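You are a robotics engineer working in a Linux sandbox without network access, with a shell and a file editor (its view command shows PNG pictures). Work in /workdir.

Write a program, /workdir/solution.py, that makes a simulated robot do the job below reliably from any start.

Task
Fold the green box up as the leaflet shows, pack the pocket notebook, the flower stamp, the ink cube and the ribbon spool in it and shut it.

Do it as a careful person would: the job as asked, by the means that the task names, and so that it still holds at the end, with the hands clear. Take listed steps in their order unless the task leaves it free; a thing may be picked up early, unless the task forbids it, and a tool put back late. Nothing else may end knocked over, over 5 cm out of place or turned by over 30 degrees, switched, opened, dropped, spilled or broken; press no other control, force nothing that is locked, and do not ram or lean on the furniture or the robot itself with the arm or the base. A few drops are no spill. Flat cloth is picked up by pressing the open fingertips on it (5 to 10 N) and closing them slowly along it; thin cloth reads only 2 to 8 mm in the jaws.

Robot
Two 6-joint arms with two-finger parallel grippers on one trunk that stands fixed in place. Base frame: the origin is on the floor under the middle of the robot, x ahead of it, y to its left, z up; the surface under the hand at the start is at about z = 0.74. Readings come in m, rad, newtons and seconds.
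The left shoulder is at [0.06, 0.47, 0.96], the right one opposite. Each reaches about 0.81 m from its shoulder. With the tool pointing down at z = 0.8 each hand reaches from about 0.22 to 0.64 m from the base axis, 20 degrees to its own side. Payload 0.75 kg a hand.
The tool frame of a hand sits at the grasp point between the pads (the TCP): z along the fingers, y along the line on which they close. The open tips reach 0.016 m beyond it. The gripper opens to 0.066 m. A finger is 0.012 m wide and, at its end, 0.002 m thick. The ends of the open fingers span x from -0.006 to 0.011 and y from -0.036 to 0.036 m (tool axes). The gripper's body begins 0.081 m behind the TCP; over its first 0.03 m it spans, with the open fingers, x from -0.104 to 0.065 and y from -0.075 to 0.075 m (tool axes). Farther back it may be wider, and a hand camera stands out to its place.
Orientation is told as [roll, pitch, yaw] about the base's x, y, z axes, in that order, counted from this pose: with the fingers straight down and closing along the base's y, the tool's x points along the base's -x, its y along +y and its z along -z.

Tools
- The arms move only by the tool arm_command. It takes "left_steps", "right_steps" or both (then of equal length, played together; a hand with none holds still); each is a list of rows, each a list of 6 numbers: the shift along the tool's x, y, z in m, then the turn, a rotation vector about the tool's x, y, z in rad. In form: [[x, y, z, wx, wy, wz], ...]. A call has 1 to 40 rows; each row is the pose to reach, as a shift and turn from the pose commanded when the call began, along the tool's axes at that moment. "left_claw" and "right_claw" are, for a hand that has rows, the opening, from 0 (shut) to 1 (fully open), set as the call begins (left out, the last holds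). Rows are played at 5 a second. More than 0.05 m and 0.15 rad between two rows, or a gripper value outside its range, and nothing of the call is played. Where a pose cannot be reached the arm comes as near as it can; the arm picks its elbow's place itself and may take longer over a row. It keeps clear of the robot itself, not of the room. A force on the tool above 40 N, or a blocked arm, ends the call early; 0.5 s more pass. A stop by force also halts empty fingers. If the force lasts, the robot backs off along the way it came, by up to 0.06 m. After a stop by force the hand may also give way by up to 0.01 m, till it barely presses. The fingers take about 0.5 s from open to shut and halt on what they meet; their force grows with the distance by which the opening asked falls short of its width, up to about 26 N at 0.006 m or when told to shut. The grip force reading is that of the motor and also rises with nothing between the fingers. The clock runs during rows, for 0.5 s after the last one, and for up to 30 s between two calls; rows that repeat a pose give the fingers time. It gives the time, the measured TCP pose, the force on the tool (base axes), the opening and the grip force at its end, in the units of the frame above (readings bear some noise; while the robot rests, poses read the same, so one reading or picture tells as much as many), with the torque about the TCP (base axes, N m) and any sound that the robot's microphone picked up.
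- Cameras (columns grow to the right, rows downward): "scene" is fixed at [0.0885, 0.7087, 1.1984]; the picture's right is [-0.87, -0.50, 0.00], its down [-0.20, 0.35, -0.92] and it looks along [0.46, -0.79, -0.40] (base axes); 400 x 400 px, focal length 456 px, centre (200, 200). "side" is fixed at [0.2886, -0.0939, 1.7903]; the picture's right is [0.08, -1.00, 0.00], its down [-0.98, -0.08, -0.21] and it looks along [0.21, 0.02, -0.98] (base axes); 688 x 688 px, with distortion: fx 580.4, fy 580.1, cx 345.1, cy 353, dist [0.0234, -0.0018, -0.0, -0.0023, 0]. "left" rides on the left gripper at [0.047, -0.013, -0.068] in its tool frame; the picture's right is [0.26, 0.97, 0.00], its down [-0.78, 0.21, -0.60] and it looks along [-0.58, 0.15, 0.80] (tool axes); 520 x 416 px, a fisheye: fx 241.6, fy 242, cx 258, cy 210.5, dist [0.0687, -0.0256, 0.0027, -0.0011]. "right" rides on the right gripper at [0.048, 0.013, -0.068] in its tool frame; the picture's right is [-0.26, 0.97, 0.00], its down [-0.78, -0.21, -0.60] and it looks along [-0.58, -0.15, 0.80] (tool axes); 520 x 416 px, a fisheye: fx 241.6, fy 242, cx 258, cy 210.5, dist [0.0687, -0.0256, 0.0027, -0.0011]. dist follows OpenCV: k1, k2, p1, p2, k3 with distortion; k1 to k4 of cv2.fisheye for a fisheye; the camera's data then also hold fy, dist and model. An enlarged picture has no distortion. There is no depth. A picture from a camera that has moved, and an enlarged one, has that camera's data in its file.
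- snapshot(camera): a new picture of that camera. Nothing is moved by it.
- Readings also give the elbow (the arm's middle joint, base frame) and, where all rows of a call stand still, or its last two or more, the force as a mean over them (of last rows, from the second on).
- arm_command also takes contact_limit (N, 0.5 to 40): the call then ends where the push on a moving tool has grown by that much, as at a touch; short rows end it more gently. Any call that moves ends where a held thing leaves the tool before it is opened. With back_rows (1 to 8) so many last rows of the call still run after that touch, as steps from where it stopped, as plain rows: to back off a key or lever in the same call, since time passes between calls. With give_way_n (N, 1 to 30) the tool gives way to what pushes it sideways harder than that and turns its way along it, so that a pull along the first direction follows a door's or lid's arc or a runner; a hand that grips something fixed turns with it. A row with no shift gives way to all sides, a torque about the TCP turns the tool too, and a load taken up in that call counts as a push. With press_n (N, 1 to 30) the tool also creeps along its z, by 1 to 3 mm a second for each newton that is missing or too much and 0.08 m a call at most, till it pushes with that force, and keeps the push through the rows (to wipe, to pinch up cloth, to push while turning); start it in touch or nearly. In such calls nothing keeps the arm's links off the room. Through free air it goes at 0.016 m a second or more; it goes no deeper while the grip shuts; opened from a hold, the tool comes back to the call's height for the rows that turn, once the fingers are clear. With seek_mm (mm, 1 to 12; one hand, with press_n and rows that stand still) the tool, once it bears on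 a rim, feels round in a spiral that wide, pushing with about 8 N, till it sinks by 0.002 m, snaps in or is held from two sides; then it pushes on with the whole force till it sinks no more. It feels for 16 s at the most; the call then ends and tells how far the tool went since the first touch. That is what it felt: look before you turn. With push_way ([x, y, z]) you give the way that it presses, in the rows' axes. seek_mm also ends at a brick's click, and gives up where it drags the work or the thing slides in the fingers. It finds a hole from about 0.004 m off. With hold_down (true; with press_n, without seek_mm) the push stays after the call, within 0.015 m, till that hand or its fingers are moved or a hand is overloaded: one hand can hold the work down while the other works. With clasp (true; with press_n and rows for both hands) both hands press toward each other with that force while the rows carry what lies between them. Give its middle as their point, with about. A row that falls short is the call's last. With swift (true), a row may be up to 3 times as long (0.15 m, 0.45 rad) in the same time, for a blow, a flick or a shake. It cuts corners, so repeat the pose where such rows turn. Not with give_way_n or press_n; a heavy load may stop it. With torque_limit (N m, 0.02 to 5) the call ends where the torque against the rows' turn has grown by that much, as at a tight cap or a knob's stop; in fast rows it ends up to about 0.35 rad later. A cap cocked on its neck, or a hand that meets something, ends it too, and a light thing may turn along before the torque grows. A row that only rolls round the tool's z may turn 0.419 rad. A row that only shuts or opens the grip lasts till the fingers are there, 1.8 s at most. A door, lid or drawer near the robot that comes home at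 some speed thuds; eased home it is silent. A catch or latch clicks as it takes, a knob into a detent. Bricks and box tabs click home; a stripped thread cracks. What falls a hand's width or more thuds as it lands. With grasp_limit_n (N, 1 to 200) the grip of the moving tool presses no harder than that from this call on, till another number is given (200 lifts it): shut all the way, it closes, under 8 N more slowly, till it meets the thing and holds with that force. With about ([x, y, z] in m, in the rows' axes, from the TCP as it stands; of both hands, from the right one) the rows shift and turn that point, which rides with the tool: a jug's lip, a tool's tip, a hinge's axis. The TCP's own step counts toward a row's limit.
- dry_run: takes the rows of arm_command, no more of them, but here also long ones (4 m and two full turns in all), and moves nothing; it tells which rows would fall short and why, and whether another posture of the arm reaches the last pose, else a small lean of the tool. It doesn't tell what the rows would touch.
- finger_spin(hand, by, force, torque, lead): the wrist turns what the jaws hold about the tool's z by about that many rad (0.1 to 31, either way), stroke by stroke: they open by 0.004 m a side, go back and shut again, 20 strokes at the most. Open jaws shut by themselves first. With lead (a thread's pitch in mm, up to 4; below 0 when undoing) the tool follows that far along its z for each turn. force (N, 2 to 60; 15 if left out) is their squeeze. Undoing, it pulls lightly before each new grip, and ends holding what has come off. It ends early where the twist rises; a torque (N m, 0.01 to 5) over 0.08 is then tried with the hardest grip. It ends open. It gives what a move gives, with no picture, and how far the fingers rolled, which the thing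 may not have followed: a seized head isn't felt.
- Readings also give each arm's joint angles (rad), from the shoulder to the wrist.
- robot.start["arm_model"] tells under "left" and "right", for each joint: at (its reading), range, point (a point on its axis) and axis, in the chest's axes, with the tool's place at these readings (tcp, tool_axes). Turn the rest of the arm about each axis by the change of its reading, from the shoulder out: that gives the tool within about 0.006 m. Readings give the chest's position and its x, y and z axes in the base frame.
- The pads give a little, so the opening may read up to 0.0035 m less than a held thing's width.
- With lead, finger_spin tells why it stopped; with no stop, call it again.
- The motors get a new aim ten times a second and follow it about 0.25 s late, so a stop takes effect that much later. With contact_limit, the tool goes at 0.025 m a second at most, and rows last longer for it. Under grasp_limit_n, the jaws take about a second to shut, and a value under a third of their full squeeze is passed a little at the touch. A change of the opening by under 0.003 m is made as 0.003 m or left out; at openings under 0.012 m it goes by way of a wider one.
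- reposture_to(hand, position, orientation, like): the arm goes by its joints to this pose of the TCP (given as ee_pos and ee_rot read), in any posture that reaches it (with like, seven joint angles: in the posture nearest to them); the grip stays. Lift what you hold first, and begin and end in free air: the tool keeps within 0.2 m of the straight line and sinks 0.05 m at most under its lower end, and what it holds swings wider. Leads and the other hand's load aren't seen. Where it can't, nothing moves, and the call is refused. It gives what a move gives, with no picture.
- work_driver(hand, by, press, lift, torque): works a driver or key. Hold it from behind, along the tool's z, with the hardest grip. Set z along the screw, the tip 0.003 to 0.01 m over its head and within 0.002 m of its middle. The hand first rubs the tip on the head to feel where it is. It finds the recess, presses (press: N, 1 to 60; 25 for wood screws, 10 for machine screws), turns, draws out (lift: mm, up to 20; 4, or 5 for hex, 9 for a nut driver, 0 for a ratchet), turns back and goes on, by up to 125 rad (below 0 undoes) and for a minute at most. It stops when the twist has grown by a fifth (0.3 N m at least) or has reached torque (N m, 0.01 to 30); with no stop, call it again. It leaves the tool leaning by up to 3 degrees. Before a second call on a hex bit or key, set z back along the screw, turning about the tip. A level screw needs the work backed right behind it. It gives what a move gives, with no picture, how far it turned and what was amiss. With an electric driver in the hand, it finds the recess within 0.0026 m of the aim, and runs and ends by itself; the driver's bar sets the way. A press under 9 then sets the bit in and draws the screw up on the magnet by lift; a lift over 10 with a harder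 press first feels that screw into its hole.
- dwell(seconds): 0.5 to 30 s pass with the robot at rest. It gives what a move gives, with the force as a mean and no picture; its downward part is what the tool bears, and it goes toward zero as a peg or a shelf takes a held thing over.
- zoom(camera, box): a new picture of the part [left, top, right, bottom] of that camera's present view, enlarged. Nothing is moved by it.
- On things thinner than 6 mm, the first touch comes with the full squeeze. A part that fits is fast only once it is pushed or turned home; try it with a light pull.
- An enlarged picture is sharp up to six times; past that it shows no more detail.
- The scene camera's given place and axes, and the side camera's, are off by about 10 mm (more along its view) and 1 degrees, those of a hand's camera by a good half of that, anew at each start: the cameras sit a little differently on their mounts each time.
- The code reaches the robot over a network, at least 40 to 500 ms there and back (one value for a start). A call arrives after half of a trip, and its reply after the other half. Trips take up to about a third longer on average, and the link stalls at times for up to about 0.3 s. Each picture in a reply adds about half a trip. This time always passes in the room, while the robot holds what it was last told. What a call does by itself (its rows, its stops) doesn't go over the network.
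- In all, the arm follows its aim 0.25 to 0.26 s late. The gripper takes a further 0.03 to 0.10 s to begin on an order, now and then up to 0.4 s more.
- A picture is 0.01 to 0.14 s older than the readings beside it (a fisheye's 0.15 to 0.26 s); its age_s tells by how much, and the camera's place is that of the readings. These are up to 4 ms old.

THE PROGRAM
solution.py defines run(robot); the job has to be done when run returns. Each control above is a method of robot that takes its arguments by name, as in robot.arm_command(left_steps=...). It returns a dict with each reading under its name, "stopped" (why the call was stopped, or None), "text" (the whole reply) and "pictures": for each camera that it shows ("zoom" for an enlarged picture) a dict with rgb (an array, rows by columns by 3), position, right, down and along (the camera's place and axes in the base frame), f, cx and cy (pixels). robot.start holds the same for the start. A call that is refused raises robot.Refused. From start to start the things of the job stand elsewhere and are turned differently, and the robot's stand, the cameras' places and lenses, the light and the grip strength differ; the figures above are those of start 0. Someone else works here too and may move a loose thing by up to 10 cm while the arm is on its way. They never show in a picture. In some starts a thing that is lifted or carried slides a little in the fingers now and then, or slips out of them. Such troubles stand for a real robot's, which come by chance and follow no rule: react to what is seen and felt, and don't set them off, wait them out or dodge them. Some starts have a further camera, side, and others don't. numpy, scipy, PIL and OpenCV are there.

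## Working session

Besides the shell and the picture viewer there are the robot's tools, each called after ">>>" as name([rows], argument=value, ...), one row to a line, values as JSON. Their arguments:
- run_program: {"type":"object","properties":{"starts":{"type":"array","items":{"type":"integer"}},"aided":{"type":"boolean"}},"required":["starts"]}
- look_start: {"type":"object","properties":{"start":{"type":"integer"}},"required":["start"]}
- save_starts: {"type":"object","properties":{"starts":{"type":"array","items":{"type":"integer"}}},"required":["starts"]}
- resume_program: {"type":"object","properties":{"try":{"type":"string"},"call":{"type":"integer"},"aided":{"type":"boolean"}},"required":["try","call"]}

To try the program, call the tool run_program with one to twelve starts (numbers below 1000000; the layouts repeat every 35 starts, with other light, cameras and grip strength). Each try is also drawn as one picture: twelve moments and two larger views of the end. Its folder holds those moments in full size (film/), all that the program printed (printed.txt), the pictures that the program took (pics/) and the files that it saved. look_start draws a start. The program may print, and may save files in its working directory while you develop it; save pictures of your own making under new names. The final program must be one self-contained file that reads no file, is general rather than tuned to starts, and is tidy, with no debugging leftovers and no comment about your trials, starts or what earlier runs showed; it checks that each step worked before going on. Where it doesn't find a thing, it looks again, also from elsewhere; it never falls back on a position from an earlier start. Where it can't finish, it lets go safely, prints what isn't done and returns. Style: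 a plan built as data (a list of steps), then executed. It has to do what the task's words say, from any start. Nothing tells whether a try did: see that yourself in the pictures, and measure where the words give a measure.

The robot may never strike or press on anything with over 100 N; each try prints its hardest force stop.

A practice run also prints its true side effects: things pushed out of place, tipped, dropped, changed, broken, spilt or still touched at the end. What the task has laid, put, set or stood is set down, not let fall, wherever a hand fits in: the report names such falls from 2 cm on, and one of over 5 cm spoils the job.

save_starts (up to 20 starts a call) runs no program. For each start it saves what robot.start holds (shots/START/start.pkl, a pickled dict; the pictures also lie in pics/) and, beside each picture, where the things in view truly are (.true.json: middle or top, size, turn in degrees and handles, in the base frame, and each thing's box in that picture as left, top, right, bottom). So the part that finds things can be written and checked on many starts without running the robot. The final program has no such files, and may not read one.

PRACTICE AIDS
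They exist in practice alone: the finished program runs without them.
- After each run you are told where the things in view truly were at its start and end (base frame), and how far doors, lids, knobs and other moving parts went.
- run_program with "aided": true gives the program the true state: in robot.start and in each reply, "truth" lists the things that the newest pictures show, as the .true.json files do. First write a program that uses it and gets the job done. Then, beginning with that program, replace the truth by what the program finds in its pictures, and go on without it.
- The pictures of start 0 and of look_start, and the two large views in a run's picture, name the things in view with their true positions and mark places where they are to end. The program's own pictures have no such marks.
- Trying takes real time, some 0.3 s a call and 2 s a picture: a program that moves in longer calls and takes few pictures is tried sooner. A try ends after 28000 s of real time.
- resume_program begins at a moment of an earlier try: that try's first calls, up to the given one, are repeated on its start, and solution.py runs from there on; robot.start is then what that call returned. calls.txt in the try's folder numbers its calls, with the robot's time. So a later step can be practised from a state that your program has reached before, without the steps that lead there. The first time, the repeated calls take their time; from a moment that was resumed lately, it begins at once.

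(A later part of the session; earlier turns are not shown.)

View /workdir/dev/m.png

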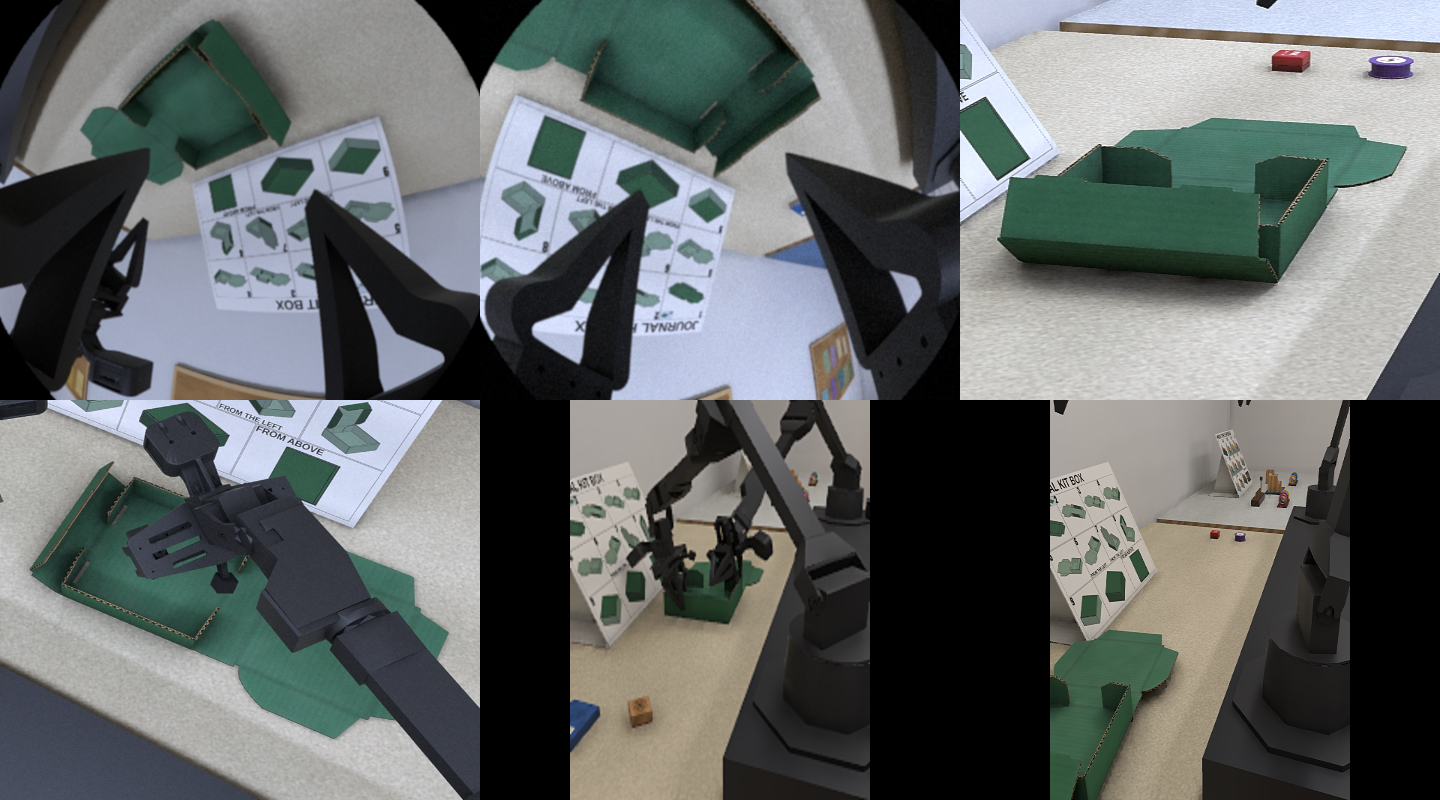

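```bash
cd /workdir; ls; wc -l src/*; cat src/a_core.py
```

```text
dev
old
pics
runs
shots
solution.py
src
start0
   367 src/a_core.py
    95 src/b_box.py
   473 src/c_see.py
   156 src/d_plan.py
   224 src/e_watch.py
   371 src/f_fold.py
   201 src/g_lid.py
   261 src/h_pack.py
   218 src/i_run.py
  2366 total
"""Folds the mailer box as its leaflet shows, packs the four things and shuts the lid.

Lengths are in mm and angles in degrees, except joint angles (rad) and what goes to the robot.
"""
import copy
import itertools
import re
from collections import namedtuple
from contextlib import suppress

import cv2
import numpy as np
from numpy.lib.stride_tricks import sliding_window_view
from scipy.linalg import block_diag
from scipy.ndimage import gaussian_filter1d, map_coordinates
from scipy.spatial.transform import Rotation


class Trouble(Exception):
    """A step did not do what it should."""


# ---------------------------------------------------------------- geometry

X, Y, Z = np.eye(3)


def sin(angle):
    return np.sin(np.radians(angle))


def cos(angle):
    return np.cos(np.radians(angle))


def unit(v):
    return v / (np.linalg.norm(v, axis=-1, keepdims=True) + 1e-12)


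def pose(place, axes=np.eye(3)):
    T = np.zeros(np.shape(place)[:-1] + (4, 4))
    T[..., :3, :3], T[..., :3, 3], T[..., 3, 3] = axes, place, 1
    return T


def shift(x, y, z):
    return pose(np.array([x, y, z], float))


def about(axis, rad):
    """Rotation matrices about the x, y or z axis (0, 1, 2)."""
    i, j = (axis + 1) % 3, (axis + 2) % 3
    R = np.zeros(np.shape(rad) + (3, 3))
    R[..., axis, axis] = 1
    R[..., i, i] = R[..., j, j] = np.cos(rad)
    R[..., j, i] = np.sin(rad)
    R[..., i, j] = -R[..., j, i]
    return R


def turn(axis, angle):
    return pose(np.zeros(3), about(axis, np.radians(angle)))


def nudge(x):
    """The pose of a shift and a rotation vector."""
    return pose(x[:3], Rotation.from_rotvec(x[3:]).as_matrix())


def apart(A, B):
    """The shift and rotation vector that lead from A to B, in A's axes."""
    D = inverse(A) @ B
    return np.r_[D[:3, 3], Rotation.from_matrix(D[:3, :3]).as_rotvec()]


def inverse(T):
    return pose(-T[:3, :3].T @ T[:3, 3], T[:3, :3].T)


def carry(T, points):
    return np.asarray(points, float) @ T[:3, :3].T + T[:3, 3]


def raised(T, height):
    return shift(0, 0, height) @ T


def heading(T):
    return np.degrees(np.arctan2(T[1, 0], T[0, 0]))


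def wrap(angle, period=360):
    return (angle + period / 2) % period - period / 2


def parts(A, B, step, swing):
    d = apart(A, B)
    return max(1, int(np.ceil(max(np.linalg.norm(d[:3]) / step, np.degrees(np.linalg.norm(d[3:])) / swing))))


def line(A, B, count):
    d = apart(A, B)
    return [A @ nudge(d * (i + 1) / count) for i in range(count)]


# ---------------------------------------------------------------- arms

DOWN = np.diag([-1.0, 1, -1, 1])
TIP = np.array([3.5, 0, 16])
OPEN = 66.0
UPPER, BEND, FOREARM, WRIST = np.hypot(60, 300), np.arctan2(60, 300), 300.0, 199.7
LOW = np.array([-3.054, -1.815, 0.035, -3.054, -1.8326, -3.054])
HIGH = np.array([3.054, 1.2217, 3.1067, 3.054, 2.199, 3.054])
LINK_MASS = np.array([0.79, 0.32, 0.41, 0.12, 0.6])
SOFT = np.array([8, 4, 4, 23, 9, 20]) * 1e-3
SAG = np.array([0, 2.7, 1.3, 23, 9, 20]) * 1e-3
STICK = np.array([1.2, 1.0, 7, 2.7, 3.3, 2.2]) * 1e-3
STICK_LOADED = np.array([0, 1.7, 0, 0, 0, 0]) * 1e-3
FINGER_BALLS = np.array([(0, 2, -5, 5), (-1, 6, -21, 10), (-3, 10, -38, 16), (-3, 14, -58, 22), (-3, 15, -82, 24)])
BODY_BALLS = np.array([(9, y, -110, 27) for y in (-58, -30, 0, 30, 58)]
                      + [(-3, 0, -134, 36), (-3, 0, -176, 32), (-3, 0, -216, 42), (-88, 0, -108, 33),
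                         (-58, 0, -126, 26), (57, 13, -92, 18), (39, 13, -104, 14)])
FINGERS = 2 * len(FINGER_BALLS)


def tool_reading(reply, name):
    axes = Rotation.from_euler("xyz", reply[name + "_ee_rot"]).as_matrix()
    return pose(1000 * np.array(reply[name + "_ee_pos"]), axes) @ DOWN


def camera_pose(picture):
    axes = np.stack([picture[name] for name in ("right", "down", "along")], 1)
    return pose(1000 * np.array(picture["position"]), Rotation.from_matrix(axes).as_matrix())


class Hand:
    """One arm. Its poses are those of the point between the fingertips' ends."""

    def __init__(self, name, reply):
        self.name = name
        self.sign = 1 if name == "right" else -1
        self.shoulder = np.array([60.0, -470 * self.sign, 960])
        self.offsets, self.base, self.tip = np.zeros(6), np.eye(4), pose(TIP)
        self.load = None
        self.take(reply)
        self.mount = self.given_mount = inverse(self.reading) @ camera_pose(reply["pictures"][name])
        self.reset(self.read, self.reading)

    def take(self, reply):
        self.reading = tool_reading(reply, self.name)
        self.read = self.solve_as_read(self.reading)
        self.width = 1000 * reply[self.name + "_width"]
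        self.squeeze = reply[self.name + "_gripper_force"]
        self.force = np.array(reply[self.name + "_force"])

    def reset(self, goal, sent):
        self.goal, self.sent = goal, sent
        self.way, self.trim, self.push = np.zeros(6), np.zeros(6), np.zeros(3)

    def links(self, q):
        swing = about(2, self.sign * q[..., 0])
        fore = swing @ about(1, q[..., 1] + q[..., 2])
        roll = fore @ about(2, self.sign * q[..., 3])
        tool = roll @ about(1, q[..., 4]) @ about(2, self.sign * q[..., 5])
        elbow = self.shoulder + UPPER * (swing @ about(1, q[..., 1] + BEND))[..., 2]
        return swing, fore, roll, tool, elbow, elbow + FOREARM * fore[..., 2]

    def as_read(self, q):
        *_, tool, _, wrist = self.links(q)
        return pose(wrist + WRIST * tool[..., 2], tool)

    def solve_as_read(self, T):
        d = T[..., :3, 3] - WRIST * T[..., :3, 2] - self.shoulder
        c = np.clip(((d * d).sum(-1) - UPPER ** 2 - FOREARM ** 2) / (2 * UPPER * FOREARM), -1, 1)
        elbow, swing = np.arccos(c), np.arctan2(d[..., 1], d[..., 0])
        up = (np.arctan2(np.hypot(d[..., 0], d[..., 1]), d[..., 2])
              - np.arctan2(FOREARM * np.sin(elbow), UPPER + FOREARM * c))
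        M = np.swapaxes(about(2, swing) @ about(1, up + elbow), -1, -2) @ T[..., :3, :3]
        return np.stack([self.sign * swing, up - BEND, elbow + BEND,
                         self.sign * np.arctan2(M[..., 1, 2], M[..., 0, 2]), np.arccos(np.clip(M[..., 2, 2], -1, 1)),
                         self.sign * np.arctan2(M[..., 2, 1], -M[..., 2, 0])], -1)

    def at(self, q=None):
        return self.base @ self.as_read((self.read if q is None else q) + self.offsets) @ self.tip

    def camera(self, q):
        return self.base @ self.as_read(q + self.offsets) @ self.mount

    def solve(self, T):
        return self.solve_as_read(inverse(self.base) @ T @ inverse(self.tip)) - self.offsets

    @staticmethod
    def margin(q):
        """How far the postures along a path keep from limits, a stretched elbow and a straight wrist."""
        room = np.minimum(np.minimum(q - LOW, HIGH - q).min(-1), np.minimum(q[..., 4] - 0.2, 0.7 * (q[..., 2] - 0.5)))
        jumps = np.abs(np.diff(q, axis=-2)).max(axis=(-1, -2), initial=0) > 2.5
        return np.where(jumps, -1, room.min(-1))

    def mechanics(self, q):
        """The joint torques of the arm's weight (N m) and the fingertip's motion per joint (m/rad)."""
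        swing, fore, roll, tool, elbow, wrist = self.links(q)
        axes = np.array([self.sign * Z, swing[:, 1], swing[:, 1], self.sign * fore[:, 2], roll[:, 1],
                         self.sign * tool[:, 2]])
        pivots = np.array([self.shoulder, self.shoulder, elbow, wrist, wrist, wrist])
        masses = np.array([0.32 * self.shoulder + 0.68 * elbow, 0.65 * elbow + 0.35 * wrist,
                           0.15 * elbow + 0.85 * wrist, wrist + tool @ [0, 0, 46], wrist + tool @ [-25, 0, 100]])
        levers = (np.cross(masses - pivots[:, None], -Z) * axes[:, None]).sum(-1) / 1000
        weight = (9.81 * LINK_MASS * levers * (np.arange(1, 6) >= np.arange(6)[:, None])).sum(1)
        return weight, np.cross(axes, wrist + (WRIST + TIP[2]) * tool[:, 2] - pivots) / 1000

    def give(self, along):
        """By how many mm the fingertips give way to each newton along a direction."""
        return 1000 * SOFT @ (self.mechanics(self.goal)[1] @ along) ** 2

    def bearing(self, q):
        """The command under which the arm's weight leaves it at q."""
        return self.as_read(q - SAG * self.mechanics(q)[0])

    def aim(self, q, push):
        """The command that brings the soft joints to q, against weight and friction, pushing with push."""
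        weight, motion = self.mechanics(q)
        self.way, self.goal = np.clip(self.way + (q - self.goal) / 0.003, -1, 1), q
        friction = (STICK + STICK_LOADED * np.abs(weight - motion @ push)) * self.way
        return self.as_read(q - SAG * weight + friction + self.trim + SOFT * (motion @ push))

    def balls(self, q, width):
        """Spheres that enclose the fingers, the gripper and the forearm: centres and radii."""
        own = np.concatenate([FINGER_BALLS * [1, side, 1, 1] + [0, side * width / 2, 0, 0] for side in (-1, 1)]
                             + [BODY_BALLS * [1, self.sign, 1, 1]])
        T = self.at(q)
        *_, elbow, wrist = self.links(q + self.offsets)
        share = np.linspace(0.17, 1, 6)[:, None]
        centres = [own[:, :3] @ np.swapaxes(T[..., :3, :3], -1, -2) + T[..., None, :3, 3],
                   wrist[..., None, :] * (1 - share) + elbow[..., None, :] * share]
        return np.concatenate(centres, -2), np.r_[own[:, 3], [45] * 6]


class Rig:
    """Moves the two arms."""

    def __init__(self, robot):
        self.robot, self.clicks = robot, 0
        self.hands = self.left, self.right = [Hand(name, robot.start) for name in ("left", "right")]

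    def other(self, hand):
        return self.left if hand is self.right else self.right

    def call(self, control, **arguments):
        try:
            reply = getattr(self.robot, control)(**arguments)
        except self.robot.Refused as refusal:
            raise Trouble(f"{control} was refused: {refusal}")
        self.clicks += sum(row.count("click") for row in reply["text"].splitlines() if row.startswith("heard"))
        if "left_ee_pos" in reply:
            for hand in self.hands:
                hand.take(reply)
        return reply

    def wait(self, seconds):
        self.call("dwell", seconds=seconds)

    def anchor(self, hand, q=None):
        """Gives the arm an absolute command, from which later rows are counted."""
        q = hand.goal if q is None else q
        T = hand.bearing(q)
        self.call("reposture_to", hand=hand.name, position=(T[:3, 3] / 1000).tolist(),
                  orientation=Rotation.from_matrix((T @ DOWN)[:3, :3]).as_euler("xyz").tolist())
        hand.reset(q, T)

    def play(self, postures, pushes=None, widths=None, **options):
        """Plays equally long lists of postures; a new push sets in over the first three."""
        first = {hand: hand.push for hand in postures}
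        for hand, push in (pushes or {}).items():
            hand.push = np.array(push, float)
        for hand, width in (widths or {}).items():
            options[hand.name + "_claw"] = float(np.clip(width / OPEN, 0, 1))
        count = len(next(iter(postures.values())))
        shares = np.minimum(1, np.arange(1, count + 1) / min(count, 3))
        rows = [{hand: hand.aim(postures[hand][i], first[hand] + share * (hand.push - first[hand])) for hand in postures}
                for i, share in enumerate(shares)]
        for _ in range(count + 4):
            rows = self.send(self.subdivide(rows), options)
            if not rows:
                return
        raise Trouble("the arm keeps stopping")

    @staticmethod
    def subdivide(rows):
        fine = [{hand: hand.sent for hand in rows[0]}]
        for row in rows:
            pieces = max(parts(fine[-1][hand], T, 48, 8.4) for hand, T in row.items())
            fine += [dict(zip(row, poses)) for poses in zip(*[line(fine[-1][hand], T, pieces) for hand, T in row.items()])]
        return fine[1:]

    def send(self, rows, options):
        """Plays as many rows as one call takes and returns those still to play."""
        steps = {hand.name + "_steps": [(apart(hand.sent, row[hand]) / [1e3, 1e3, 1e3, 1, 1, 1]).tolist()
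                                        for row in rows[:40]] for hand in rows[0]}
        reply = self.call("arm_command", **steps, **options)
        stopped = reply["stopped"] or "out of reach" in reply["text"] and "fell short of its goal"
        if not stopped:
            for hand, T in rows[:40][-1].items():
                hand.sent = T
            return rows[40:]
        held, row = {hand: hand.sent for hand in self.hands}, re.search(r"row (\d+)", stopped)
        for hand in self.hands:
            hand.sent = hand.bearing(hand.read)
        if row and "left the tool" in stopped and not any(hand.load for hand in self.hands):
            return [{**held, **poses} for poses in rows[min(int(row[1]), len(rows)) - 1:]]
        for hand in self.hands:
            hand.reset(hand.read, hand.sent)
        raise Trouble("the arm " + re.split(r";| \(the", stopped)[0])

    def move_both(self, paths, pushes=None, widths=None, step=12, swing=4, hold=0, **options):
        """Takes each hand along straight lines through its poses, at step mm and swing degrees a row."""
        postures = {hand: [] for hand in paths}
        last = {hand: hand.at(hand.goal) for hand in paths}
        for poses in zip(*paths.values()):
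            count = max(parts(last[hand], T, step, swing) for hand, T in zip(paths, poses))
            for hand, T in zip(paths, poses):
                postures[hand] += list(hand.solve(np.array(line(last[hand], T, count))))
                last[hand] = T
        for hand in paths:
            postures[hand] += postures[hand][-1:] * hold
            if hand.margin(np.array([hand.goal] + postures[hand])[1:]) < -0.06:
                raise Trouble(f"the {hand.name} arm cannot follow its path")
        self.play(postures, pushes, widths, **options)

    def move(self, hand, *poses, push=None, width=None, **options):
        self.move_both({hand: poses}, None if push is None else {hand: push},
                       None if width is None else {hand: width}, **options)

    def stay(self, hand, rows, **options):
        self.move(hand, hand.at(hand.goal), hold=rows - 1, **options)

    def keep_still(self, hand):
        """Takes away the lead against friction, under which a waiting arm would creep on."""
        hand.way, hand.trim = np.zeros(6), np.zeros(6)
        self.stay(hand, 1)

    @staticmethod
    def gripping(hand, low, high):
        return low < hand.width < high

    @staticmethod
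    def miss(hand):
        """The way from the fingertips to their goal."""
        return (hand.at(hand.goal) - hand.at())[:3, 3]

    @staticmethod
    def correct(hand):
        """Learns from the readings how much the next commands must lead."""
        miss = hand.goal - hand.read
        hand.way = np.where(np.abs(miss) > 0.002, np.sign(miss), hand.way)
        hand.trim = np.clip(hand.trim + 0.7 * miss * (np.abs(miss) > 0.001), -2 * SOFT - 0.03, 2 * SOFT + 0.03)

    def settle(self, hand, tries=3, within=1.2):
        for _ in range(tries):
            if np.linalg.norm(self.miss(hand)) < within:
                break
            self.correct(hand)
            self.stay(hand, 2)

    def ease(self, hand, *poses, **options):
        """A move that takes all push off the hand."""
        hand.trim = np.zeros(6)
        self.move(hand, *poses, push=np.zeros(3), **options)
```

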